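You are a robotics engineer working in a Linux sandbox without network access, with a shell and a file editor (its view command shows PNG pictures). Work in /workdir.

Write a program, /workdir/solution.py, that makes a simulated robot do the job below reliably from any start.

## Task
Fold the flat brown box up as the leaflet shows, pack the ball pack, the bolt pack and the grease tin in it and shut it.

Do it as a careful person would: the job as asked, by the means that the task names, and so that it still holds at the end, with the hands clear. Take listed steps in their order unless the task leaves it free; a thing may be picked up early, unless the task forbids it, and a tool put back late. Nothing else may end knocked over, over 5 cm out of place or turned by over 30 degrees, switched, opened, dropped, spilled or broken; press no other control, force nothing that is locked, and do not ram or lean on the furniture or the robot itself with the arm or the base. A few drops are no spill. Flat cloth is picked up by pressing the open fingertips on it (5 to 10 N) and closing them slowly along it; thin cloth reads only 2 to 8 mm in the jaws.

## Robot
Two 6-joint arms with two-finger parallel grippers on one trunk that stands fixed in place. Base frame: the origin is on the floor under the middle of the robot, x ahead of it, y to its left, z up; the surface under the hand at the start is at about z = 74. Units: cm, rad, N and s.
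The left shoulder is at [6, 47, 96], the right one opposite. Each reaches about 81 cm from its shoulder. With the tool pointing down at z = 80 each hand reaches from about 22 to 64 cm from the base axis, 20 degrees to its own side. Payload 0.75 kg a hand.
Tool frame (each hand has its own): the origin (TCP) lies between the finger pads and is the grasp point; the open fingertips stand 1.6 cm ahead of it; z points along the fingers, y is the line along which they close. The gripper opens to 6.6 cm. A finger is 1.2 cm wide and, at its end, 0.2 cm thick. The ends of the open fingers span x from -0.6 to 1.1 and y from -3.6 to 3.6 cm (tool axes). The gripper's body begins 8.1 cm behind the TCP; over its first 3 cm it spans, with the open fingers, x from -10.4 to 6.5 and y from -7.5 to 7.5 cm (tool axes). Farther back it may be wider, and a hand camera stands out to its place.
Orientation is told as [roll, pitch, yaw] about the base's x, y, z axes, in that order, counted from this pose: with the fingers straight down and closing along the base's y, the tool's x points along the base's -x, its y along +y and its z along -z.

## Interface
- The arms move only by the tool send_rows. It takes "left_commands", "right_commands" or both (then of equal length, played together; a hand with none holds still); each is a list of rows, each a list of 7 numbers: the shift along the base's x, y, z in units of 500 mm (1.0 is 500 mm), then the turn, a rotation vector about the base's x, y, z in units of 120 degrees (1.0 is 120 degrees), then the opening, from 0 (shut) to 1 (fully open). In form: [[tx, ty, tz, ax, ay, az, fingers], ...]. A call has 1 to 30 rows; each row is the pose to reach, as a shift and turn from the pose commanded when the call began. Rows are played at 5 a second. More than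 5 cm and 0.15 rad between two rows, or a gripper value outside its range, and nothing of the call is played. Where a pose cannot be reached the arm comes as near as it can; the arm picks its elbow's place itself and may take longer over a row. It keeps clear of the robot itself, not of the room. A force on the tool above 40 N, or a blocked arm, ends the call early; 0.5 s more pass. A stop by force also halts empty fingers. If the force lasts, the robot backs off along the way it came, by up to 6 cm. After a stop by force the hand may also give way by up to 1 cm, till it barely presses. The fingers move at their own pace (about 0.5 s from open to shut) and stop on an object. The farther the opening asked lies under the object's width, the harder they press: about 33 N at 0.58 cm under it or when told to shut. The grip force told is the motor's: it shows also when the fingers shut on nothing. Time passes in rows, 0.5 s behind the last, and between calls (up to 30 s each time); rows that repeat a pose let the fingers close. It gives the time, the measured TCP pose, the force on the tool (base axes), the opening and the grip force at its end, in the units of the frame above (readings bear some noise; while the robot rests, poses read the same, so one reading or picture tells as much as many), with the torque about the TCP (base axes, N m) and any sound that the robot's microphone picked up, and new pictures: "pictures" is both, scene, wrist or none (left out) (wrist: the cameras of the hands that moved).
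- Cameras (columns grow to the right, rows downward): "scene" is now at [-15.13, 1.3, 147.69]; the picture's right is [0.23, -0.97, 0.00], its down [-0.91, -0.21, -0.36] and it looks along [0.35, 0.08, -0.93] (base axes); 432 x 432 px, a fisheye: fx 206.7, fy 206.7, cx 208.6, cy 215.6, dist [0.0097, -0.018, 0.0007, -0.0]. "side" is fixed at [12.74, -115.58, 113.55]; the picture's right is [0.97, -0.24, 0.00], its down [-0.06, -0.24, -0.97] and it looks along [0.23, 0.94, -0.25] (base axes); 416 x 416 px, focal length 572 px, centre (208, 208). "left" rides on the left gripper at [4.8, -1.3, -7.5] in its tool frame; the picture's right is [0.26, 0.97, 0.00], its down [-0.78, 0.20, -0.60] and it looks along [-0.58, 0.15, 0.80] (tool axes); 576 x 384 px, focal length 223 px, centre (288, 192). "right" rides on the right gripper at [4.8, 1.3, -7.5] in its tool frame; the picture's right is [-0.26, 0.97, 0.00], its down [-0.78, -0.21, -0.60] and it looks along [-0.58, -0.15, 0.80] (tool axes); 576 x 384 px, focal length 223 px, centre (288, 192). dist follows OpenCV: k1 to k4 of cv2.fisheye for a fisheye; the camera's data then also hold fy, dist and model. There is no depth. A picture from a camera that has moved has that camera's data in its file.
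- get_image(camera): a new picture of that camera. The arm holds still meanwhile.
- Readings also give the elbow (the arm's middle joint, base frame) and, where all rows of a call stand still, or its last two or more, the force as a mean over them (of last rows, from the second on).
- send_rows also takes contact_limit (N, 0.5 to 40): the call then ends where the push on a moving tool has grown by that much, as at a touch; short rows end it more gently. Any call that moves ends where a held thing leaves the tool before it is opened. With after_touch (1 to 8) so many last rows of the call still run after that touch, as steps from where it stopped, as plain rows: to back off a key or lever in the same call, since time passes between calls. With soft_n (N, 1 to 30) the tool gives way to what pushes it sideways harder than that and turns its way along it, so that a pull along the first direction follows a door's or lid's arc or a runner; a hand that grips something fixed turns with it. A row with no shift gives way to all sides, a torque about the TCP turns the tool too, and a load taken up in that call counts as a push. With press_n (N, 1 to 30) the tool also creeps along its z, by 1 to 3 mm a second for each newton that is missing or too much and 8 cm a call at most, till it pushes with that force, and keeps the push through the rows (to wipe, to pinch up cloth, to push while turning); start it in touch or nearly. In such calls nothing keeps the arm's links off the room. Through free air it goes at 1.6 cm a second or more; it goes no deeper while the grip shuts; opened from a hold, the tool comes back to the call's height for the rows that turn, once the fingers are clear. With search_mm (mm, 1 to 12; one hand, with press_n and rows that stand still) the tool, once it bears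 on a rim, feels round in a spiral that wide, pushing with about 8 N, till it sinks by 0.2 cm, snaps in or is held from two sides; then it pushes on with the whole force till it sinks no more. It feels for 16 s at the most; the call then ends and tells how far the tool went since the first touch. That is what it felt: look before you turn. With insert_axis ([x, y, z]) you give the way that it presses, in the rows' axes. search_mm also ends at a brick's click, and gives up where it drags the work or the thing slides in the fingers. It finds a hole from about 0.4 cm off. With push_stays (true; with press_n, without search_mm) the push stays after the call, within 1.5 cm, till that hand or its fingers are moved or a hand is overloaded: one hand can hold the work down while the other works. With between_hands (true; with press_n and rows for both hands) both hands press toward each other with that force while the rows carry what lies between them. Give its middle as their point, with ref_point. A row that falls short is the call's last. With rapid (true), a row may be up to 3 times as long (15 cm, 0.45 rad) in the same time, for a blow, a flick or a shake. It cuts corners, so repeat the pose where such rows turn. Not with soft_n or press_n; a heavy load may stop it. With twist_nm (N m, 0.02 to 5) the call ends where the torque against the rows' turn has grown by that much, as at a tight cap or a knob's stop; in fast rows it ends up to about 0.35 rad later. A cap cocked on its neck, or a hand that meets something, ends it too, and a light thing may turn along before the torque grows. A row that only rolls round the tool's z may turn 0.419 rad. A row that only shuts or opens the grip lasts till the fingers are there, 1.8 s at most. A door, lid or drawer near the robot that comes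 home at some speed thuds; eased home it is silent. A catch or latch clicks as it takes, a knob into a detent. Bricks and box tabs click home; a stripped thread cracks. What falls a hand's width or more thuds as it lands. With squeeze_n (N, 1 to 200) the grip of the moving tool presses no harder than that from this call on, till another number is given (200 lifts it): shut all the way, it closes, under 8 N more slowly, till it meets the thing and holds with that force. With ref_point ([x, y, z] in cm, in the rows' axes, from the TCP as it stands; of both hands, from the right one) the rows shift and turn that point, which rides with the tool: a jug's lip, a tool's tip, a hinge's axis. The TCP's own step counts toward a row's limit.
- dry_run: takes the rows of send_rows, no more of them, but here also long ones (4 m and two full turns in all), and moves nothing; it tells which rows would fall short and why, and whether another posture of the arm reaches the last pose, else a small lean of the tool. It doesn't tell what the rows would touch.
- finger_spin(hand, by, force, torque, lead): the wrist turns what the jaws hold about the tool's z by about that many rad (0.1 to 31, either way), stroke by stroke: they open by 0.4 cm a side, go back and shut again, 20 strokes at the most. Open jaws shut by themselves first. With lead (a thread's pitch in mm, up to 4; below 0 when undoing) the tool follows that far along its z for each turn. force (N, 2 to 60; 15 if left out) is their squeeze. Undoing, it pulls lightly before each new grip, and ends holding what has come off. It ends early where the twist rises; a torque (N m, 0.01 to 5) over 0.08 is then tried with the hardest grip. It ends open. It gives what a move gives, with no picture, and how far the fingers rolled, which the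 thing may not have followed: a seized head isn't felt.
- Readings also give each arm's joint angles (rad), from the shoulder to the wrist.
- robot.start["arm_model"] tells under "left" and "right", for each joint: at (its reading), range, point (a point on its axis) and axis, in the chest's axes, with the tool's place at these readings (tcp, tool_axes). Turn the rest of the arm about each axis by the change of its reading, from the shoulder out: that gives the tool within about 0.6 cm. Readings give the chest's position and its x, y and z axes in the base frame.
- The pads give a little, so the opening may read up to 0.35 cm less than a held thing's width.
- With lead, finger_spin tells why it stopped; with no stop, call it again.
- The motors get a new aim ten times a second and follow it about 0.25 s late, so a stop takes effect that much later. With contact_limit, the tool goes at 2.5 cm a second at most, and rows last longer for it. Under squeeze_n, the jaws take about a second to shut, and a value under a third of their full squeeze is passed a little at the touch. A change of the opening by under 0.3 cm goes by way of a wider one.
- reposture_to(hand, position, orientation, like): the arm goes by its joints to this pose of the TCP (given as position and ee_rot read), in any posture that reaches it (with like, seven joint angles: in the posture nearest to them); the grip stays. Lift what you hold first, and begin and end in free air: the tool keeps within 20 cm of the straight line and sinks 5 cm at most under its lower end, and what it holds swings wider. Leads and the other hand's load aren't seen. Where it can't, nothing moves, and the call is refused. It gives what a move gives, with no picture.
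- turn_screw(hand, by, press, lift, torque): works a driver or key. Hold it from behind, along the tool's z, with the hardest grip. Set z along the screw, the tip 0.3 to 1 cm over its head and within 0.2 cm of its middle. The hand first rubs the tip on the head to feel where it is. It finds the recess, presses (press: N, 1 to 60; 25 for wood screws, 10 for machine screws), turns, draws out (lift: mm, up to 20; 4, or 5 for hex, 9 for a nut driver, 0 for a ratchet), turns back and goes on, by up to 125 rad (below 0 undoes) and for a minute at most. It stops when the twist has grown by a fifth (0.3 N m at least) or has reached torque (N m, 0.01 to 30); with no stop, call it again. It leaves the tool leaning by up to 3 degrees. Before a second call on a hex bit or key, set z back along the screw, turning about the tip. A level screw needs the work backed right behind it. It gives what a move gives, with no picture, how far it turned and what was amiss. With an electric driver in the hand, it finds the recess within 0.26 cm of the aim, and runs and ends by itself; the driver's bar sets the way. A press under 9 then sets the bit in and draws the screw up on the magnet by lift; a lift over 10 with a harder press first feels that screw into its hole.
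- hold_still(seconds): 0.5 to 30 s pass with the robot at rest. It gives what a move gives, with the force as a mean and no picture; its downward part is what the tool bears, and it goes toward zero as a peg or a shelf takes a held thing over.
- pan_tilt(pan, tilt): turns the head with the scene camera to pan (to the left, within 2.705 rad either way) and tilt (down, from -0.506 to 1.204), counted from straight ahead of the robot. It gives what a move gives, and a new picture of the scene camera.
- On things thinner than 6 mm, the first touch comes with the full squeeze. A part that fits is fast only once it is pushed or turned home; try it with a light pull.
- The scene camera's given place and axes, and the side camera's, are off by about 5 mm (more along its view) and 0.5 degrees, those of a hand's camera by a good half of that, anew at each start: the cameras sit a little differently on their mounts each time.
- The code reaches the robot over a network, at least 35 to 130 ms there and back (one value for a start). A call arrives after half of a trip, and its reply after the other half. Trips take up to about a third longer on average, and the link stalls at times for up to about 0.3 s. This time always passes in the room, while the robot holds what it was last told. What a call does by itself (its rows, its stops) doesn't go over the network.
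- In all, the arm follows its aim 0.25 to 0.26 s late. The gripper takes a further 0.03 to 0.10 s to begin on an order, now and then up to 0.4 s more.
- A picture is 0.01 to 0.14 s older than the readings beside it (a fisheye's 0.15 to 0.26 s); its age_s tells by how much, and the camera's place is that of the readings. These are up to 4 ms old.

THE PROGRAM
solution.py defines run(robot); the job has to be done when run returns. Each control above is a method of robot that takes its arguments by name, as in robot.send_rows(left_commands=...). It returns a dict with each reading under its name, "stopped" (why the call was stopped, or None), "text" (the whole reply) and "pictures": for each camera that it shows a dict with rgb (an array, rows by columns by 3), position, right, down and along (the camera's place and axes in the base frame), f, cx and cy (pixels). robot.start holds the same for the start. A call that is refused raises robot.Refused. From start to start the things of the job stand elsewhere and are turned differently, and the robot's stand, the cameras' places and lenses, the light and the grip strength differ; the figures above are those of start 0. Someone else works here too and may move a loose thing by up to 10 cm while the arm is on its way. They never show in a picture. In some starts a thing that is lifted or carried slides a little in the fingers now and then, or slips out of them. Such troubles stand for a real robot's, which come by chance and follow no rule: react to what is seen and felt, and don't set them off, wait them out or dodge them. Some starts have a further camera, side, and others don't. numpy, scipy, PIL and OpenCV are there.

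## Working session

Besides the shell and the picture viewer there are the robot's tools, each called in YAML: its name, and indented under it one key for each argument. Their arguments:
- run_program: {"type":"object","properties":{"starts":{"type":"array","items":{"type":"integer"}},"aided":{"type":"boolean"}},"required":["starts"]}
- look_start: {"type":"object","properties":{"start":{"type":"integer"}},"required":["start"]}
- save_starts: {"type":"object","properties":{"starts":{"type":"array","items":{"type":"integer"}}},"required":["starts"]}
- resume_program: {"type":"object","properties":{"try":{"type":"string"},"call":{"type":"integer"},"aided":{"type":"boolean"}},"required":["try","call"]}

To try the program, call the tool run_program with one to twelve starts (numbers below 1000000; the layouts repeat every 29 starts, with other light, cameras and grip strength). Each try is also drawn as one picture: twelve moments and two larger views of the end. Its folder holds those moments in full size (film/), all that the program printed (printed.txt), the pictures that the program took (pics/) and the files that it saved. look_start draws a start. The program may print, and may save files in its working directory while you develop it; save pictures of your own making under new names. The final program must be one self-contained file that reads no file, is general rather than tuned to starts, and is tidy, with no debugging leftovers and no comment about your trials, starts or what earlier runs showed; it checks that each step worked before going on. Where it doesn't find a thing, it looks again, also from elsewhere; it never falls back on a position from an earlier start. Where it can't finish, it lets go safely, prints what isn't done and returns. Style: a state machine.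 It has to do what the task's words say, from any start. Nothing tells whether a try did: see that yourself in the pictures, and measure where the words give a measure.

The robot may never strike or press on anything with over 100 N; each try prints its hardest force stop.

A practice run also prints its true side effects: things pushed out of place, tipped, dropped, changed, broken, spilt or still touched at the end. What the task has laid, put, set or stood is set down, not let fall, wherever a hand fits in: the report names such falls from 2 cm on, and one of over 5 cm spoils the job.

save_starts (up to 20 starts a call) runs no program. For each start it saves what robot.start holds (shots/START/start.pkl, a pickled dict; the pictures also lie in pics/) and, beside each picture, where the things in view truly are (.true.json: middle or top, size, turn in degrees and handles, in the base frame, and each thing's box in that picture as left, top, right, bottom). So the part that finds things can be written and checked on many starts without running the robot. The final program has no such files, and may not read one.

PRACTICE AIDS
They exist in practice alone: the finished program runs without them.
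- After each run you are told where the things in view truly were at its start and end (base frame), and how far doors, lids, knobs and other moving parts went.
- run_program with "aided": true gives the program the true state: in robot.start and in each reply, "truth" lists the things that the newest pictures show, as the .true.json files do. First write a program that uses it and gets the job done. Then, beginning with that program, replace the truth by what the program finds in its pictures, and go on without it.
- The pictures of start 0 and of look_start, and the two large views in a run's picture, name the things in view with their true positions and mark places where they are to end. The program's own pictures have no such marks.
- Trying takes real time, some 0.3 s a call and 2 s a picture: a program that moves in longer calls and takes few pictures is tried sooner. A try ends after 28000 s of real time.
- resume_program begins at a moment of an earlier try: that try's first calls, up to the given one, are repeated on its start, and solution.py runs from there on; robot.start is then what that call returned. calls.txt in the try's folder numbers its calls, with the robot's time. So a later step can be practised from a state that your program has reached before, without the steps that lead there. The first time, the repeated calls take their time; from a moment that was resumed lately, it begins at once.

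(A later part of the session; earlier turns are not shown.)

```bash
cd /workdir && cat src/a_geom.py src/b_arm.py
```

```text
import re
from collections import Counter
from contextlib import suppress
from functools import partial

import cv2
import numpy as np
from scipy.ndimage import map_coordinates
from scipy.spatial.transform import Rotation

TABLE = 74.0
HANDS = ("left", "right")
X, Y, Z = np.eye(3)


# ---------------------------------------------------------------- geometry (cm)

def vec(*values):
    return np.array(values, float)


def unit(v):
    return v / np.maximum(np.linalg.norm(v, axis=-1, keepdims=True), 1e-9)


def spin(axis, angle):
    """Rotation matrix about a unit axis, in radians."""
    x, y, z = axis
    k = np.array([[0, -z, y], [z, 0, -x], [-y, x, 0]], float)
    return np.eye(3) + np.sin(angle) * k + (1 - np.cos(angle)) * k @ k


def turn(axis, degrees):
    return spin(axis, np.radians(degrees))


def rotvec(matrix):
    return Rotation.from_matrix(matrix).as_rotvec()


def matrix(vector):
    return Rotation.from_rotvec(vector).as_matrix()


def polar(radius, degrees):
    return radius * np.cos(np.radians(degrees)), radius * np.sin(np.radians(degrees))


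# ---------------------------------------------------------------- the blank
# Box frame: origin on the table under the middle of the box floor, y toward the
# front wall, x toward the far side wall. Outlines run anticlockwise on the flat blank.

CARD = 0.28
SIDE_X, SIDE_Y, END_Y, WALL = 8.65, 7.8, 8.15, 5.3
LID_X, LID_Y, FLAP_Y, INNER_END = 8.17, -13.45, -28.75, 19.2


def mirror_x(outline):
    return [(-x, y) for x, y in reversed(outline)]


def mirror_y(outline):
    return [(x, -y) for x, y in reversed(outline)]


def symmetric(half):
    return half + mirror_x(half)


SIDE = [(SIDE_X, -SIDE_Y), (13.95, -SIDE_Y), (13.95, SIDE_Y), (SIDE_X, SIDE_Y)]
EAR = [(8.95, SIDE_Y), (13.75, SIDE_Y), (13.75, 11.9), (12.75, 13.75), (8.95, 13.75)]
WING = [(LID_X, -27.8), (12.45, -26.3), (12.45, -19.2), (11.6, -16.9), (10.35, -15.2), (9.2, -14.25), (LID_X, -14.0)]
PANELS = {  # name: parent, a point on the crease, the crease's axis, outline
    "floor": (None, (0, 0), X, symmetric([(SIDE_X, -END_Y), (SIDE_X, END_Y)])),
    "far side": ("floor", (SIDE_X, 0), -Y, SIDE),
    "near side": ("floor", (-SIDE_X, 0), Y, mirror_x(SIDE)),
    "far front ear": ("far side", (0, SIDE_Y), X, EAR),
    "near front ear": ("near side", (0, SIDE_Y), X, mirror_x(EAR)),
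    "far back ear": ("far side", (0, -SIDE_Y), -X, mirror_y(EAR)),
    "near back ear": ("near side", (0, -SIDE_Y), -X, mirror_x(mirror_y(EAR))),
    "front wall": ("floor", (0, END_Y), X, symmetric([(SIDE_X, END_Y), (SIDE_X, 13.45)])),
    "wall top": ("front wall", (0, 13.45), X, symmetric([(8.3, 13.45), (8.3, 14.15)])),
    "inner wall": ("wall top", (0, 14.15), X, symmetric([(8.22, 14.15), (8.22, INNER_END)])),
    "back wall": ("floor", (0, -END_Y), -X, symmetric([(SIDE_X, LID_Y), (SIDE_X, -END_Y)])),
    "lid": ("back wall", (0, LID_Y), -X, symmetric([(LID_X, FLAP_Y), (LID_X, LID_Y)])),
    "far wing": ("lid", (LID_X, 0), -Y, WING),
    "near wing": ("lid", (-LID_X, 0), Y, mirror_x(WING)),
    "flap": ("lid", (0, FLAP_Y), -X, symmetric([(6.5, -33.05), (7.6, FLAP_Y)])),
}
NAMES = list(PANELS)
CREASES = NAMES[1:]
END_NAMES = {1: "far", -1: "near"}
OUTLINES = [np.array([(x, y, 0) for x, y in PANELS[name][3]], float) for name in NAMES]


def carries(crease, panel):
    """Whether the panel moves when that crease is folded."""
    return panel is not None and (panel == crease or carries(crease, PANELS[panel][0]))


def edge_samples(spacing=0.5):
    """Points along all panel edges: the point, its outward normal and its panel's number."""
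    found = []
    for number, outline in enumerate(OUTLINES):
        for a, b in zip(outline, np.roll(outline, -1, 0)):
            count = int(np.linalg.norm(b - a) / spacing)
            found += [(a + (b - a) * (k + 0.5) / count, np.cross(unit(b - a), Z), number) for k in range(count)]
    return [np.array(column) for column in zip(*found)]


def face_samples(spacing=0.6):
    """Points spread over all panels: the point and its panel's number."""
    found = [(vec(x, y, 0), number) for number, outline in enumerate(OUTLINES)
             for x in np.arange(*np.sort(outline[:, 0])[[0, -1]], spacing) for y in np.arange(*np.sort(outline[:, 1])[[0, -1]], spacing)
             if cv2.pointPolygonTest(outline[:, :2].astype(np.float32), (float(x), float(y)), True) > 0.4]
    return [np.array(column) for column in zip(*found)]


EDGE_POINTS, EDGE_NORMALS, EDGE_PANELS = edge_samples()
FACE_POINTS, FACE_PANELS = face_samples()
CARRIES = np.array([[carries(crease, panel) for crease in CREASES] for panel in NAMES])


def panel_poses(place, angles):
    """Rotations and shifts that take the flat panels to the base frame."""
    rotations, shifts = [spin(Z, place[2])], [vec(place[0], place[1], TABLE + CARD / 2)]
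    for name, angle in zip(CREASES, angles):
        parent, point, axis, _ = PANELS[name]
        k, fold, point = NAMES.index(parent), spin(axis, angle), vec(*point, 0)
        rotations.append(rotations[k] @ fold)
        shifts.append(shifts[k] + rotations[k] @ (point - fold @ point))
    return np.array(rotations), np.array(shifts)


def first_card(poses, eye, targets):
    """How far each ray from the eye goes till it meets card; 1 is the way to its target."""
    nearest = np.full(len(targets), np.inf)
    for rotation, shift, outline in zip(*poses, OUTLINES):
        start, rays = (eye - shift) @ rotation, (targets - eye) @ rotation
        way = -start[2] / np.where(np.abs(rays[:, 2]) < 1e-9, 1e-9, rays[:, 2])
        offset = (start + way[:, None] * rays)[:, None] - outline
        sides = np.roll(outline, -1, 0) - outline
        inside = (sides[:, 0] * offset[..., 1] >= sides[:, 1] * offset[..., 0]).all(1)
        nearest = np.where(inside & (way > 0), np.minimum(nearest, way), nearest)
    return nearest


# ---------------------------------------------------------------- the arms

UPPER_ARM, FOREARM, HAND = vec(6, 0, 30), vec(0, 0, 30), vec(0, 0, 20)
TOOL_DOWN = np.diag([-1.0, 1.0, -1.0])
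TIP = vec(0.38, 0, 1.55)  # between the fingertips, tool frame
OPEN = 6.6
FRICTION_LAG = vec(0.0053, 0.0115, 0.007, 0.002, 0.0013, 0.004)  # rad; the shoulder's goes with its load
SAG = vec(0, 0.0054, 0.001, 0, 0.004, 0)  # rad per N m of the hand's weight
STIFFNESS = vec(80, 250, 200, 25, 120, 25)  # N m per rad


class Goal:
    """Where a hand's fingertips are to be, how wide, and the force they are to exert."""

    def __init__(self, tip, rotation, width, push=(0, 0, 0)):
        self.tip, self.rotation, self.width, self.push = vec(*tip), rotation, width, vec(*push)

    def toward(self, other, part):
        rotation = matrix(part * rotvec(other.rotation @ self.rotation.T)) @ self.rotation
        return Goal(self.tip + part * (other.tip - self.tip), rotation,
                    self.width + part * (other.width - self.width), self.push + part * (other.push - self.push))


class Arm:
    """Turns goals into rows, making up for the joints' offsets, friction, sag and softness."""

    def __init__(self, name, reading):
        self.name = name
        self.side = 1 if name == "left" else -1
        self.offsets, self.stretch = np.zeros(6), np.zeros(3)
        self.lag, self.load = FRICTION_LAG, np.ones(6)
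        self.doubt = np.diag(np.square(np.r_[np.zeros(6), 0.2 * FRICTION_LAG]))
        self.read(reading)
        self.goal = Goal(*self.true_tip(), min(self.width, OPEN))
        self.restart()

    def forward(self, q):
        """TCP, tool axes, Jacobian and joint places."""
        roll = -self.side * Z
        point, rotation, axes, points = vec(6, 47 * self.side, 96), np.eye(3), [], []
        for axis, angle, link in zip((roll, Y, Y, roll, Y, roll), q, (0 * Z, UPPER_ARM, FOREARM, 0 * Z, 0 * Z, HAND)):
            axes.append(rotation @ axis)
            points.append(point)
            rotation = rotation @ spin(axis, angle)
            point = point + rotation @ link
        axes, points = np.array(axes), np.array(points)
        return point, rotation, np.vstack([np.cross(axes, point - points).T, axes.T]), points

    def inverse(self, point, rotation, q):
        scale = vec(1, 1, 1, 20, 20, 20)
        for _ in range(25):
            at, axes, jacobian, _ = self.forward(q)
            error = scale * np.r_[point - at, rotvec(rotation @ axes.T)]
            if np.linalg.norm(error) < 0.003:
                break
            jacobian = scale[:, None] * jacobian
            step = np.linalg.solve(jacobian.T @ jacobian + 0.5 * np.eye(6), jacobian.T @ error)
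            q = q + step * min(1, 0.3 / max(np.abs(step).max(), 1e-9))
            q[2] = max(q[2], 0.3)
        return q

    def read(self, reading):
        self.position = vec(*reading[self.name + "_position"])
        self.axes = Rotation.from_euler("xyz", reading[self.name + "_ee_rot"]).as_matrix() @ TOOL_DOWN
        self.width = reading[self.name + "_grip_width"]
        self.force = vec(*reading[self.name + "_ft_force"])
        self.q = self.inverse(self.position, self.axes, np.delete(reading[self.name + "_joint angles"], 2))

    def restart(self):
        """Takes the command to be what holds the arm where it stands."""
        self.command = Goal(*self.forward(self.q - self.give(self.q, 0 * Z)[0])[:2], self.goal.width)
        self.goal = Goal(*self.true_tip(), self.goal.width)
        self.wanted = self.learnt_at = self.q
        self.lead, self.bias = np.zeros(6), np.zeros(6)
        self.distrust(0.5)

    def distrust(self, shift):
        """The command may be off by about that much."""
        self.doubt[:6, :6] += np.diag(np.square([shift] * 3 + [0.03 * shift] * 3))

    def true_tip(self, q=None):
        point, rotation = self.forward((self.q if q is None else q) + self.offsets)[:2]
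        return point + rotation @ (self.stretch + TIP), rotation

    def reach(self, tip, rotation):
        """How far the wrist would be from the shoulder."""
        return np.linalg.norm(tip - rotation @ (TIP + HAND) - vec(6, 47 * self.side, 96))

    def present(self):
        """The last goal, as it stands with what is now known of the arm."""
        return Goal(*self.true_tip(self.wanted), self.goal.width, self.goal.push)

    def give(self, q, push):
        """How far the joints sink under the hand's weight, and yield to a push of the fingertips."""
        _, rotation, jacobian, _ = self.forward(q)

        def torque(lever, force):
            return jacobian.T @ np.r_[force, np.cross(rotation @ lever, force)] / 100

        return SAG * torque(-12 * Z, -9 * Z), -torque(TIP, push) / STIFFNESS

    def aim(self, goal):
        """The command that takes the arm on to this goal."""
        true = self.inverse(goal.tip - goal.rotation @ (self.stretch + TIP), goal.rotation, self.wanted + self.offsets)
        q = true - self.offsets
        self.lead = np.clip(self.lead + 6 * (q - self.wanted) / FRICTION_LAG, -1, 1)
        self.wanted, self.goal = q, goal
        point, rotation, jacobian, _ = self.forward(q)
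        sag, strain = self.give(q, goal.push)
        self.load[1] = max(abs(sag[1] + 0.6 * strain[1]) / 0.022, 0.25)
        twist = jacobian @ (self.lead * self.load * self.lag - sag - strain) - self.bias
        return Goal(point + twist[:3], matrix(twist[3:]) @ rotation, goal.width)

    def rows(self, commands):
        origin, self.command = self.command, commands[-1]
        return [[float(v) for v in (*(c.tip - origin.tip) / 50, *rotvec(c.rotation @ origin.rotation.T) / np.radians(120),
                                    np.clip(c.width / OPEN, 0, 1))] for c in commands]

    def learn(self):
        """After a move through free air: learns the command's bias and the joints' lag from where the arm came to rest."""
        point, rotation, jacobian, _ = self.forward(self.wanted)
        error = np.r_[self.position - point, rotvec(self.axes @ rotation.T)]
        drift = 0.6 + 2 * np.linalg.norm(self.q - self.learnt_at)
        self.doubt[:6, :6] += np.diag(np.square(drift * vec(0.08, 0.08, 0.08, 0.003, 0.003, 0.003)))
        stuck = jacobian * self.lag * np.where(np.abs(self.lead) < 1, 0.7, 0.15)
        effect = np.c_[np.eye(6), -jacobian * self.lead * self.load]
        noise = stuck @ stuck.T + np.diag(np.square([0.03] * 3 + [0.002] * 3))
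        spread = effect @ self.doubt @ effect.T + noise
        gain = self.doubt @ effect.T @ np.linalg.inv(spread) / max(error @ np.linalg.solve(spread, error) / 12, 1)
        self.bias, self.lag = self.bias + gain[:6] @ error, np.clip(self.lag + gain[6:] @ error, 0, 2 * FRICTION_LAG)
        self.doubt = self.doubt - gain @ effect @ self.doubt
        self.wanted = self.learnt_at = self.q

    def spheres(self):
        """Balls that cover the arm, as rows of x, y, z and radius."""
        point, rotation, _, joints = self.forward(self.q + self.offsets)
        chain = [(joints[1], joints[2], 5.0), (joints[2], joints[4], 4.5), (joints[4], point - 10 * rotation[:, 2], 4.5)]
        balls = [(*(a + (b - a) * t), radius) for a, b, radius in chain for t in np.linspace(0, 1, 8)]
        half = self.width / 2
        parts = [(0, y, -8.5, 3.2) for y in (-6, -3, 0, 3, 6)] + [(-8.5, 0, -12, 3.8), (-5, 0, -13, 2.5), (5, 0, -8, 2.5)]
        parts += [(0.2, s * (half + out), z, radius) for s in (-1, 1)
                  for out, z, radius in ((0.2, 0.8, 1.1), (0.6, -0.8, 1.7), (1.1, -2.6, 2.4), (1.5, -4.8, 3.2))]
        return np.array(balls + [(*(point + rotation @ (self.stretch + part[:3])), part[3]) for part in np.array(parts)])
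```

```bash
cd /workdir && cat src/c_track.py
```

```text
# ---------------------------------------------------------------- seeing the box

class Camera:
    """A picture with its camera's place."""

    def __init__(self, picture):
        self.picture = picture
        self.eye = vec(*picture["position"])
        self.axes = np.column_stack([picture[key] for key in ("right", "down", "along")])
        self.f = picture["f"]

    def move(self, pivot, rotation, shift):
        self.eye, self.axes = pivot + rotation @ (self.eye - pivot) + shift, rotation @ self.axes

    def project(self, points):
        """Pixel columns and rows, counted from the middle of the first pixel."""
        local, p = (points - self.eye) @ self.axes, self.picture
        if p.get("model") == "fisheye":
            radius = np.maximum(np.hypot(local[..., 0], local[..., 1]), 1e-9)
            angle = np.arctan2(radius, local[..., 2])
            scale = angle * np.polyval([*p["dist"][::-1], 1], angle ** 2) / radius
        else:
            scale = 1 / np.maximum(local[..., 2], 0.05)
        return local[..., :2] * scale[..., None] * (p["f"], p.get("fy", p["f"])) + (p["cx"] - 0.5, p["cy"] - 0.5)

    def plan_view(self, xs, ys, height):
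        """The picture as it would look from above on a level plane; rows go with x, columns with y."""
        points = np.stack(np.broadcast_arrays(xs[:, None], ys[None], height), -1)
        pixels = self.project(points).astype(np.float32)
        return cv2.remap(self.picture["rgb"], pixels[..., 0], pixels[..., 1], cv2.INTER_LINEAR)


def brownness(rgb):
    rgb = rgb.astype(np.float32) + 10
    return np.log(rgb[..., 0] / rgb[..., 2])


class View:
    """A picture's feature maps, with the state of the arms when it was taken."""

    def __init__(self, name, picture, arms):
        self.name, self.picture = name, picture
        smooth = cv2.GaussianBlur(picture["rgb"].astype(np.float32), (0, 0), 0.6)
        self.brown, self.light = brownness(smooth), np.log(smooth.mean(2) + 10)
        self.covered = np.zeros(self.brown.shape, np.uint8)
        self.blockers = np.vstack([arm.spheres() for hand, arm in arms.items() if hand != name])
        if name in arms:
            arm = self.arm = arms[name]
            self.q, self.width = arm.q, arm.width
            self.cover_fingers()

    def cover_fingers(self):
        camera = Camera(self.picture)
        point, rotation = self.arm.forward(self.q)[:2]
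        for s in (-1, 1):
            corners = vec(*[(x, s * (self.width / 2 + y), z) for x, y, z in FINGER])
            hull = cv2.convexHull(np.clip(camera.project(point + corners @ rotation.T), -3000, 3000).astype(np.int32))
            cv2.fillConvexPoly(self.covered, hull, 1)
        self.covered = cv2.dilate(self.covered, np.ones((15, 15), np.uint8))

    def shows(self, camera, points):
        """Which points lie in the picture with no arm before them."""
        distance = np.linalg.norm(points - camera.eye, axis=1, keepdims=True)
        balls = self.blockers[:, :3] - camera.eye
        ahead = (points - camera.eye) / distance @ balls.T
        along = np.clip(ahead, 0, distance)
        clear = ((balls ** 2).sum(1) - 2 * along * ahead + along ** 2 > self.blockers[:, 3] ** 2).all(1)
        pixels = camera.project(points)
        return clear & ((pixels > 2) & (pixels < vec(*self.brown.shape[::-1]) - 3)).all(1)

    def profiles(self, image, pixels, normals, offsets, order=1, outside=np.nan):
        at = pixels[:, None] + offsets[None, :, None] * normals[:, None]
        return map_coordinates(image, [at[..., 1], at[..., 0]], order=order, cval=outside)

    def steps(self, image, pixels, normals, reach):
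        """How much the image falls across each normal, at offsets within the reach; NaN where it is covered."""
        offsets = np.arange(-reach - 1.5, reach + 1.6, 0.5)
        values = self.profiles(image, pixels, normals, offsets)
        values[self.profiles(self.covered, pixels, normals, offsets, 0, 1) > 0] = np.nan
        return values[:, :-6] - values[:, 6:], offsets[3:-3]


FINGER = [(x, y, z) for z, xs, ys in ((1.55, (-0.15, 0.9), (0, 0.15)), (-3.0, (-2.2, 2.2), (0.3, 2.35)),
                                      (-4.7, (-2.9, 2.9), (0.4, 2.7))) for x in xs for y in ys]
FINGER_EDGES = [((0.88, 0, 1.55), (-0.12, 0, 1.55)), ((-0.12, 0, 1.55), (-0.72, 0.1, 0.05)),
                ((0.88, 0.1, 1.55), (1.18, 0.83, 0.05))]


def peaks(strength, offsets):
    """The place and height of each profile's highest peak."""
    strength = np.nan_to_num(strength)
    best, height = strength.argmax(1), strength.max(1)
    near = np.abs(np.arange(len(offsets)) - best[:, None]) < 5
    weight = np.clip(strength - 0.5 * height[:, None], 0, None) * near
    inside = (best > 0) & (best < len(offsets) - 1)
    return (weight * offsets).sum(1) / np.maximum(weight.sum(1), 1e-9), height * inside


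class Tracker:
    """Kalman filter over the box's place and creases and the errors of the arms and cameras."""

    PLACE, ANGLES, SCENE, JITTER = slice(0, 3), slice(3, 17), slice(17, 23), slice(47, 53)
    JOINTS = {"left": slice(23, 29), "right": slice(35, 41)}
    STRETCH = {"left": slice(29, 32), "right": slice(41, 44)}
    MOUNT = {"left": slice(32, 35), "right": slice(44, 47)}

    def __init__(self, arms):
        self.arms = arms
        self.x = np.zeros(53)
        self.x[0] = 40
        self.half_brown = dict.fromkeys((*HANDS, "scene"), 0.3)  # for each camera, the shade between card and table
        arm = [0.02, 0.015, 0.015, 0.05, 0.04, 0.04] + [0.15, 0.15, 0.4] + [0.3] * 3
        self.cov = np.diag(np.square([2, 2, 0.1] + [0.002] * 14 + [0.5] * 3 + [0.01] * 3 + 2 * arm + [0.1] * 6))

    @property
    def origin(self):
        return vec(self.x[0], self.x[1], TABLE)

    @property
    def axes(self):
        return spin(Z, self.x[2])

    def angle(self, crease):
        return np.degrees(self.x[3 + CREASES.index(crease)])

    def poses(self, supposed=()):
        """The panels' poses, with some creases supposed to stand at other angles."""
        angles = [np.radians(supposed[name]) if name in supposed else angle for name, angle in zip(CREASES, self.x[self.ANGLES])]
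        return panel_poses(self.x[self.PLACE], angles)

    def point(self, panel, flat, supposed=()):
        """Where a point of the flat blank is, in the box's frame."""
        rotations, shifts = self.poses(supposed)
        return (rotations[NAMES.index(panel)] @ flat + shifts[NAMES.index(panel)] - self.origin) @ self.axes

    def reset(self, index, value, spread):
        self.x[index] = value
        self.cov[index, :] = self.cov[:, index] = 0
        self.cov[index, index] = spread ** 2

    def expect(self, crease, degrees, spread):
        self.reset(3 + CREASES.index(crease), np.radians(degrees), np.radians(spread))

    def loosen(self, shift, degrees):
        """The box may have moved by about that much."""
        self.cov[self.PLACE, self.PLACE] += np.diag(np.square([shift, shift, np.radians(degrees)]))

    def camera(self, view):
        """The view's camera at its true place, and the twist (about the origin) that each state gives it."""
        camera, x = Camera(view.picture), self.x
        twists = np.zeros((len(x), 6))

        def free(part, pivot):
            camera.move(pivot, matrix(x[part][3:]), x[part][:3])
            twists[part] = np.block([[np.eye(3), np.zeros((3, 3))], [np.cross(pivot, np.eye(3)), np.eye(3)]])

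        if view.name == "scene":
            free(self.SCENE, camera.eye)
            return camera, twists
        hand = view.name
        read, read_axes = view.arm.forward(view.q)[:2]
        true, axes, jacobian, joints = view.arm.forward(view.q + x[self.JOINTS[hand]])
        camera.move(read, axes @ read_axes.T, true - read + axes @ (x[self.STRETCH[hand]] + x[self.MOUNT[hand]]))
        twists[self.JOINTS[hand]] = np.c_[np.cross(joints, jacobian[3:].T), jacobian[3:].T]
        twists[self.STRETCH[hand], :3] = twists[self.MOUNT[hand], :3] = axes.T
        free(self.JITTER, true)
        return camera, twists

    def edges(self, view, camera, poses):
        """The card's edges that the camera can see: points, panels, pixels, outward normals, and whether card lies behind."""
        rotations, shifts = poses[0][EDGE_PANELS], poses[1][EDGE_PANELS]
        points = np.einsum("nij,nj->ni", rotations, EDGE_POINTS) + shifts
        outward, face = np.einsum("nij,nj->ni", rotations, EDGE_NORMALS), rotations[:, :, 2]
        distance = np.linalg.norm(points - camera.eye, axis=1, keepdims=True)
        sight = (points - camera.eye) / distance
        across = unit(np.cross(np.cross(face, outward), sight))
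        across *= np.sign((across * outward).sum(1, keepdims=True))
        seen = np.abs((face * sight).sum(1)) > 0.12
        seen &= first_card(poses, camera.eye, points - 0.05 * outward) > 1 - 0.5 / distance[:, 0]
        points = points + face * np.sign((across * face).sum(1, keepdims=True)) * CARD / 2
        beyond = first_card(poses, camera.eye, points + across * np.maximum(3 * distance / camera.f, 0.3))
        seen &= beyond > 1 + 1.0 / distance[:, 0]
        seen &= view.shows(camera, points)
        pixels = camera.project(points)
        tangent = camera.project(points + 0.05 * np.cross(face, outward)) - pixels
        normals = unit(tangent[:, ::-1] * (1, -1))
        normals *= np.sign((normals * (camera.project(points + 0.05 * across) - pixels)).sum(1, keepdims=True))
        return points[seen], EDGE_PANELS[seen], pixels[seen], normals[seen], np.isfinite(beyond[seen])

    def sensitivity(self, camera, twists, poses, points, panels, normals):
        """Pixels that each edge point moves along its normal, per unit of each state."""
        pixels = camera.project(points)
        slope = np.stack([((camera.project(points + 0.01 * e) - pixels) * normals).sum(1) / 0.01 for e in np.eye(3)], 1)
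        twists = -twists
        twists[0, :3], twists[1, :3], twists[2] = X, Y, np.r_[np.cross(self.origin, Z), Z]
        for k, name in enumerate(CREASES, 1):
            axis, point = poses[0][k] @ PANELS[name][2], poses[0][k] @ vec(*PANELS[name][1], 0) + poses[1][k]
            twists[2 + k] = np.r_[np.cross(point, axis), axis]
        rates = np.c_[slope, np.cross(points, slope)] @ twists.T
        rates[:, self.ANGLES] *= CARRIES[panels]
        return rates, np.linalg.norm(slope, axis=1)

    def update(self, view):
        """Fits the model to the card's outline. Returns 1 if the picture fits, -1 if it doesn't, 0 if it shows too little."""
        for k, spread in zip(range(47, 53), [0.1] * 3 + [0.005] * 3):
            self.reset(k, 0, spread)
        prior, precision = self.x.copy(), np.linalg.inv(self.cov)
        cov, expected, count = self.cov, 0, 0
        for shrink in (1, 0.7, 0.45, 0.3, 0.18, 0.1, 0, 0):
            (camera, twists), poses = self.camera(view), self.poses()
            points, panels, pixels, normals, on_card = self.edges(view, camera, poses)
            points, panels, pixels, normals = (a[~on_card] for a in (points, panels, pixels, normals))
            if len(points) < 10:
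                break
            rates, scale = self.sensitivity(camera, twists, poses, points, panels, normals)
            reach = np.clip(3 * shrink * np.sqrt(((rates @ self.cov) * rates).sum(1)), 2 + 0.2 * scale, 45)
            steps, offsets = view.steps(view.brown, pixels, normals, np.ceil(reach.max()))
            shown = np.isfinite(steps[:, len(offsets) // 2])
            miss, height = peaks(steps * np.clip(1.5 - np.abs(offsets) / reach[:, None], 0, 1), offsets)
            found = shown & (height > 0.12)
            noise = np.hypot(0.5, 0.12 * scale)
            tolerance = np.maximum(noise, reach / 4)
            state = self.x
            for _ in range(5):
                residual = miss - rates @ (state - self.x)
                weight = found / (1 + (residual / tolerance) ** 2) ** 2 / (2 * np.hypot(noise, shrink * reach / 4)) ** 2
                cov = np.linalg.inv(precision + rates.T @ (weight[:, None] * rates))
                state = prior + cov @ rates.T @ (weight * (miss + rates @ (self.x - prior)))
            self.x = state
            expected, count = shown.sum(), (found & (np.abs(residual) < 2 * noise)).sum()
        if count < max(expected / 2, 20):
            self.x = prior
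        else:
            self.cov = (cov + cov.T) / 2
            self.half_brown[view.name] = np.median(view.profiles(view.brown, pixels + miss[:, None] * normals, normals, np.zeros(1))[found])
        for hand, arm in self.arms.items():
            arm.offsets, arm.stretch = self.x[self.JOINTS[hand]].copy(), self.x[self.STRETCH[hand]].copy()
        return 1 if count >= max(expected / 2, 20) else -int(expected >= 30 and count < 0.4 * expected)

    def favours(self, first, second, *views):
        """Of the places where two sets of crease angles would look different, the share that looks like the first."""
        votes = np.concatenate([self.votes(view, first, second) for view in views])
        return (votes.sum() + 3) / (len(votes) + 6)

    def votes(self, view, first, second):
        camera, guesses = self.camera(view)[0], [self.poses(first), self.poses(second)]
        panels = FACE_PANELS[CARRIES[FACE_PANELS][:, [CREASES.index(name) for name in {**first, **second}]].any(1)]
        points = np.vstack([np.einsum("nij,nj->ni", rotations[panels], FACE_POINTS[np.isin(FACE_PANELS, panels)]) + shifts[panels]
                            for rotations, shifts in guesses])
        points = points[view.shows(camera, points)]
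        columns, rows = np.round(camera.project(points)).astype(int).T
        card = [np.isfinite(first_card(poses, camera.eye, points)) for poses in guesses]
        telling = (card[0] != card[1]) & (view.covered[rows, columns] == 0)
        agrees = (view.brown[rows, columns] > self.half_brown[view.name]) == card[0]
        return agrees[telling]

    def find_mount(self, view):
        """Finds how a hand's camera sits on its mount from where the open fingertips show."""
        point, rotation = view.arm.forward(view.q)[:2]
        ends = vec(*[[(x, s * (view.width / 2 + y), z) for x, y, z in edge] for s in (-1, 1) for edge in FINGER_EDGES])
        parts = np.linspace(0.2, 0.8, 7)[:, None, None]
        points = (ends[:, 0] + parts * (ends[:, 1] - ends[:, 0])).reshape(-1, 3)
        tangents = np.tile(ends[:, 1] - ends[:, 0], (len(parts), 1))
        middles = np.c_[np.full(len(points), 0.3), np.sign(points[:, 1]) * (view.width / 2 + 0.4), np.zeros(len(points))]
        camera, shift = Camera(view.picture), np.zeros(3)

        def pixels(local):
            return camera.project(point + (local - shift) @ rotation.T)

        for reach in (14, 8, 4, 3):
            at = pixels(points)
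            normals = unit((pixels(points + 0.05 * tangents) - at)[:, ::-1] * (1, -1))
            normals *= np.sign((normals * (at - pixels(middles))).sum(1, keepdims=True))
            offsets = np.arange(-reach - 1, reach + 1.1, 0.5)
            values = np.exp(view.profiles(view.light, at, normals, offsets))
            miss, height = peaks(values[:, 4:] - values[:, :-4], offsets[2:-2])
            rates = np.stack([((pixels(points - 0.01 * e) - at) * normals).sum(1) / 0.01 for e in np.eye(3)], 1)
            step = np.zeros(3)
            for _ in range(5):
                weight = (height > 15) / (1 + ((miss - rates @ step) / (reach / 3)) ** 2)
                step = np.linalg.solve(rates.T @ (weight[:, None] * rates) + 10 * np.eye(3), rates.T @ (weight * miss) - 10 * shift)
            shift = shift + step
        if np.mean((height > 15) & (np.abs(miss) < 1.5)) < 0.6:
            return False
        for k, value in enumerate(shift):
            self.reset(self.MOUNT[view.name].start + k, value, 0.05)
        return True

    def search(self, view, turns):
        """Searches the table for the box's shape, turned by these angles. Returns how well it matches, from 0 to 1."""
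        cell, span = 0.5, 36
        camera = self.camera(view)[0]
        xs, ys = np.arange(25 - span, 60 + span, cell), np.arange(-35 - span, 20 + span, cell)
        plan = camera.plan_view(xs, ys, TABLE + CARD)
        brown = brownness(plan)
        table = (xs[:, None] > 25) & (xs[:, None] < 65) & (np.abs(ys + 10) < 40) & (plan.max(2) > 70)
        low, high = np.percentile(brown[table], (25, 94))
        evidence = np.clip((brown - (low + high) / 2) / (high - low + 1e-6) * 4, -1, 1) * (plan.max(2) > 70) * (xs[:, None] > 23)
        best = (-1, None)
        for yaw in self.x[2] + np.radians(turns):
            shape = np.zeros((int(2 * span / cell) + 1,) * 2, np.float32)
            for rotation, shift, outline in zip(*panel_poses((*self.x[:2], yaw), self.x[self.ANGLES]), OUTLINES):
                rays = outline @ rotation.T + shift - camera.eye
                shadow = camera.eye + rays * (TABLE + CARD / 2 - camera.eye[2]) / rays[:, 2:]
                cv2.fillConvexPoly(shape, np.round(((shadow - self.origin)[:, 1::-1] + span) / cell).astype(np.int32), 1)
            shape = 2 * shape - cv2.dilate(shape, np.ones((9, 9), np.uint8))
            _, score, _, (column, row) = cv2.minMaxLoc(cv2.matchTemplate(evidence.astype(np.float32), shape, cv2.TM_CCORR))
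            score /= np.abs(shape).sum()
            if score > best[0]:
                best = (score, (xs[row] + span, ys[column] + span, yaw))
        self.x[self.PLACE] = best[1]
        self.loosen(1.0, 3)
        return best[0]
```

```bash
cd /workdir && cat src/d_rig.py src/e_items.py src/g_run.py
```

```text
# ---------------------------------------------------------------- moving and looking

class Trouble(Exception):
    """A step did not go as planned."""


def require(condition, otherwise):
    if not condition:
        raise Trouble(otherwise)


def hand_axes(yaw, toward_y=0, toward_x=0):
    """A hand pointing down, turned by yaw, with its body then leaning toward +y and +x (degrees)."""
    return turn(Y, toward_x) @ turn(X, -toward_y) @ turn(Z, yaw) @ TOOL_DOWN


def item_axes(yaw, lean):
    """A hand pointing down and turned by yaw, leaning about the line of its jaws toward its camera."""
    return turn(Z, yaw) @ hand_axes(0, 0, -lean)


def divide(moments, step, swing, settle=False):
    """Fills in between the moments, each a goal for every hand, so that no hand goes farther than a step or a swing."""
    filled = []
    for before, after in zip(moments, moments[1:]):
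        count = int(np.ceil(max(max(np.linalg.norm(b.tip - a.tip) / step, np.linalg.norm(rotvec(b.rotation @ a.rotation.T)) / swing, 1e-3)
                                for a, b in zip(before, after))))
        filled += [[a.toward(b, (n + 1) / count) for a, b in zip(before, after)] for n in range(count)]
        if settle and count > 2:
            filled.append(after)
    return filled


class Rig:
    """Both arms, the cameras and what is known of the box."""

    def __init__(self, robot):
        self.robot = robot
        self.arms = {hand: Arm(hand, robot.start) for hand in HANDS}
        self.box = Tracker(self.arms)
        self.clicks = 0

    def at(self, tip, rotation, width=OPEN, push=(0, 0, 0)):
        """A goal given in the box's frame."""
        axes = self.box.axes
        return Goal(self.box.origin + axes @ tip, axes @ rotation, width, axes @ push)

    def tip(self, hand):
        """Where a hand's fingertips are, in the box's frame."""
        return (self.arms[hand].true_tip()[0] - self.box.origin) @ self.box.axes

    def take(self, reply):
        for arm in self.arms.values():
            arm.read(reply)
        self.clicks += reply["text"].count("click")
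        return reply

    def move(self, paths, step=3.5, rest=0, free=False, laden=False, **options):
        """Plays each hand's list of goals, together. Free moves end in the air, where the arm's lag can be learnt.

        Card that springs off the fingers stops a call like a dropped thing does; unless the hand is laden, the move goes on.
        """
        arms = [self.arms[hand] for hand in paths]
        count = max(map(len, paths.values()))
        corners = [[path[min(k, len(path) - 1)] for path in paths.values()] for k in range(count)]
        goals = divide([[arm.present() for arm in arms]] + corners, step, 0.125, free)
        aims = [[arm.aim(goal) for arm, goal in zip(arms, moment)] for moment in goals + goals[-1:] * rest]
        commands = divide([[arm.command for arm in arms]] + aims, 4.9, 0.147)
        for first in range(0, len(commands), 30):
            rows = {arm.name + "_commands": arm.rows(track) for arm, track in zip(arms, zip(*commands[first:first + 30]))}
            reply = self.take(self.robot.send_rows(**rows, **options, pictures="none"))
            stop = reply["stopped"] or ("a hand fell short" if "out of reach" in reply["text"] else None)
            if stop:
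                for arm in arms:
                    arm.restart()
                if laden or "left the tool" not in stop:
                    raise Trouble(stop)
                played = min(first + int(re.search(r"row (\d+)", stop)[1]), len(goals))
                return self.move(dict(zip(paths, zip(*goals[played - 1:]))), step, rest, free, laden, **options)
        if free:
            for hand in paths:
                self.arms[hand].learn()

    def grip(self, hand, width):
        goal = self.arms[hand].present()
        self.move({hand: [Goal(goal.tip, goal.rotation, width, goal.push)]}, rest=2)

    def rise(self, *hands_and_height):
        """The hands stop pushing and go straight up."""
        *hands, height = hands_and_height
        starts = {hand: self.arms[hand].present() for hand in hands}
        self.move({hand: [Goal(start.tip + up * Z, start.rotation, start.width) for up in (0, 0.7, height)] for hand, start in starts.items()},
                  rest=1, free=True)

    def wait(self, seconds):
        self.take(self.robot.hold_still(seconds=seconds))

    def view(self, camera):
        return View(camera, self.robot.get_image(camera=camera)["pictures"][camera], self.arms)

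    def look(self, *hands, shift=0.3, degrees=1):
        """Brings what is known of the box up to date; it may have moved by about that much."""
        self.box.loosen(shift, degrees)
        fits = [self.box.update(self.view(hand)) for hand in hands]
        require(max(fits) > 0 or min(fits) == 0 or self.box.update(self.view("scene")) > 0, "the box isn't where it was")

# ---------------------------------------------------------------- seeing the table and the things to pack

ITEM_HEIGHT, GRIP_HEIGHT = 2.0, 0.6


class Item:
    """A thing to pack: its top is a rim of one colour round a white label."""

    def __init__(self, name, tint, size, label, berth):
        self.name, self.tint, self.size, self.label, self.berth = name, tint, vec(*size), vec(*label), vec(*berth, CARD)
        self.round = size[0] == size[1]
        self.centre, self.yaw = None, 0.0

    def template(self, cell, yaw):
        """Weights that reward colour on the rim and punish it on the label and round the thing."""
        steps = np.arange(-int(5 / cell), int(5 / cell) + 1) * cell
        local = np.stack(np.meshgrid(steps, steps, indexing="ij"), -1) @ turn(Z, yaw)[:2, :2]

        def beyond(size):
            return np.linalg.norm(local, axis=-1) - size[0] / 2 if self.round else (np.abs(local) - size / 2).max(-1)

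        label, body = beyond(self.label), beyond(self.size)
        parts = ((label > 0) & (body < 0), 1), ((label < 0) & (label > -1), -1), ((body > 1.0) & (body < 2.0), -0.9)
        return sum(weight * part / part.sum() for part, weight in parts).astype(np.float32)

    def find(self, camera, middle, span, floor=0.0):
        """Searches a square of the table, or of the box's floor. Returns whether the thing shows there."""
        cell = 0.15 if span > 10 else 0.1
        xs, ys = (middle[k] + np.arange(-span - 5, span + 5, cell) for k in (0, 1))
        plan = camera.plan_view(xs, ys, TABLE + floor + ITEM_HEIGHT).astype(np.float32)
        logs = np.log(plan + 25)
        table = (plan.max(2) > 70) & (brownness(plan) < 0.3)
        if table.any():
            logs -= np.median(logs[table], 0)
        colour = np.clip(self.tint(*np.moveaxis(logs, 2, 0)), 0, None) * (plan.max(2) > 35)
        evidence = np.tanh(colour / 0.25).astype(np.float32)
        best = enough = 0.19
        for yaw in [0] if self.round else np.arange(-90, 90, 4):
            template = self.template(cell, yaw)
            _, score, _, (column, row) = cv2.minMaxLoc(cv2.matchTemplate(evidence, template, cv2.TM_CCORR))
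            if score > best:
                best, self.yaw = score, float(yaw)
                self.centre = vec(xs[row + len(template) // 2], ys[column + len(template) // 2], TABLE + floor)
        return best > enough


def things_to_pack():
    return [Item("ball pack", lambda r, g, b: np.minimum(b - g, (b - r) / 2), (5.4, 3.8), (4.65, 3.1), (-3.0, 2.7)),
            Item("bolt pack", lambda r, g, b: g - np.maximum(r, b), (5.6, 3.4), (4.85, 2.75), (3.1, 2.7)),
            Item("grease tin", lambda r, g, b: (r - g - 1.5 * np.abs(g - b)) / 2, (5.4, 5.4), (3.8, 3.8), (0, -3.5))]


class Table:
    """The table's near and left edges, and where it is bare, from a picture of the scene."""

    CELL = 0.4

    def __init__(self, camera):
        self.xs, self.ys = np.arange(14, 70, self.CELL), np.arange(-2, 56, self.CELL)
        plan = cv2.GaussianBlur(camera.plan_view(self.xs, self.ys, TABLE).astype(np.float32), (0, 0), 0.8)
        plan /= np.median(plan[(self.xs > 33) & (self.xs < 58)][:, (self.ys > 18) & (self.ys < 32)])
        along_x, along_y = (np.abs(np.roll(plan, 2, k) - np.roll(plan, -2, k)).max(2) for k in (0, 1))
        self.left = self.first_edge(self.ys, np.percentile(along_y[(self.xs > 33) & (self.xs < 58)], 40, 0), self.ys > 25)
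        stretch = (self.ys > self.left - 24) & (self.ys < self.left - 2)
        self.near = self.first_edge(self.xs[::-1], np.percentile(along_x[:, stretch], 40, 1)[::-1], self.xs[::-1] < 38)
        self.room = cv2.distanceTransform((np.hypot(along_x, along_y) < 0.25).astype(np.uint8), cv2.DIST_L2, 5) * self.CELL

    @staticmethod
    def first_edge(places, steps, allowed):
        for k in np.flatnonzero(allowed[:-4]):
            if steps[k] > 0.07 and steps[k] == steps[k:k + 4].max():
                return places[k]
        raise Trouble("an edge of the table doesn't show")

    def bare_spots(self, radius):
        """Points of the table that have nothing within that radius."""
        x, y = np.meshgrid(self.xs, self.ys, indexing="ij")
        bare = (self.room > radius) & (x > self.near + radius) & (y < self.left - radius)
        return np.c_[x[bare], y[bare], np.full(bare.sum(), TABLE)]


# ---------------------------------------------------------------- the state machine

TRIES = 4


def states_of(job):
    """The states in their order, each with its action and the state to go back to when it fails."""
    actions = {
        "find the box": job.survey,
        "clear the way": job.make_room,
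        "fold up the far side": partial(job.raise_side, 1),
        "fold up the near side": partial(job.raise_side, -1),
        "fold in the back ears": job.fold_back_ears,
        "clear the way again": job.make_room,
        "fold in the front ears": job.fold_front_ears,
        "fold up the front wall": job.raise_front,
        "roll the front wall over the ears": job.roll_over,
        "lock its tabs": job.lock_tabs,
        "fold the far wing": partial(job.fold_wing, 1),
        "fold the near wing": partial(job.fold_wing, -1),
        "fold the flap": job.fold_flap,
        "raise the lid": job.raise_lid,
        **{f"pack the {item.name}": partial(job.pack, item) for item in job.items},
        "tip the lid over": job.tip_lid,
        "tuck in the wings": job.tuck_wings,
        "tuck in the flap": job.tuck_flap,
        "press the lid shut": job.press_shut,
        "take the hands away": partial(job.park, *HANDS),
    }
    back_to = {"lock its tabs": "roll the front wall over the ears", "tuck in the wings": "tip the lid over",
               "press the lid shut": "tuck in the flap"}
    return {state: (action, back_to.get(state, state)) for state, action in actions.items()}


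def run(robot):
    job = Job(robot)
    states, failures = states_of(job), Counter()
    order = [*states, "done"]
    state, lost = order[0], False
    while state != "done":
        action, fallback = states[state]
        try:
            if lost and state != order[0]:
                job.find_again()
            action()
            state, lost = order[order.index(state) + 1], False
        except (Trouble, robot.Refused) as trouble:
            print(f"Trouble in '{state}': {trouble}")
            failures[state] += 1
            with suppress(robot.Refused):
                job.let_go()
            if failures[state] == TRIES:
                print("Not done:", ", ".join(order[order.index(state):-2]))
                return
            state, lost = fallback, True
    print("The box is folded, packed and shut.")
```

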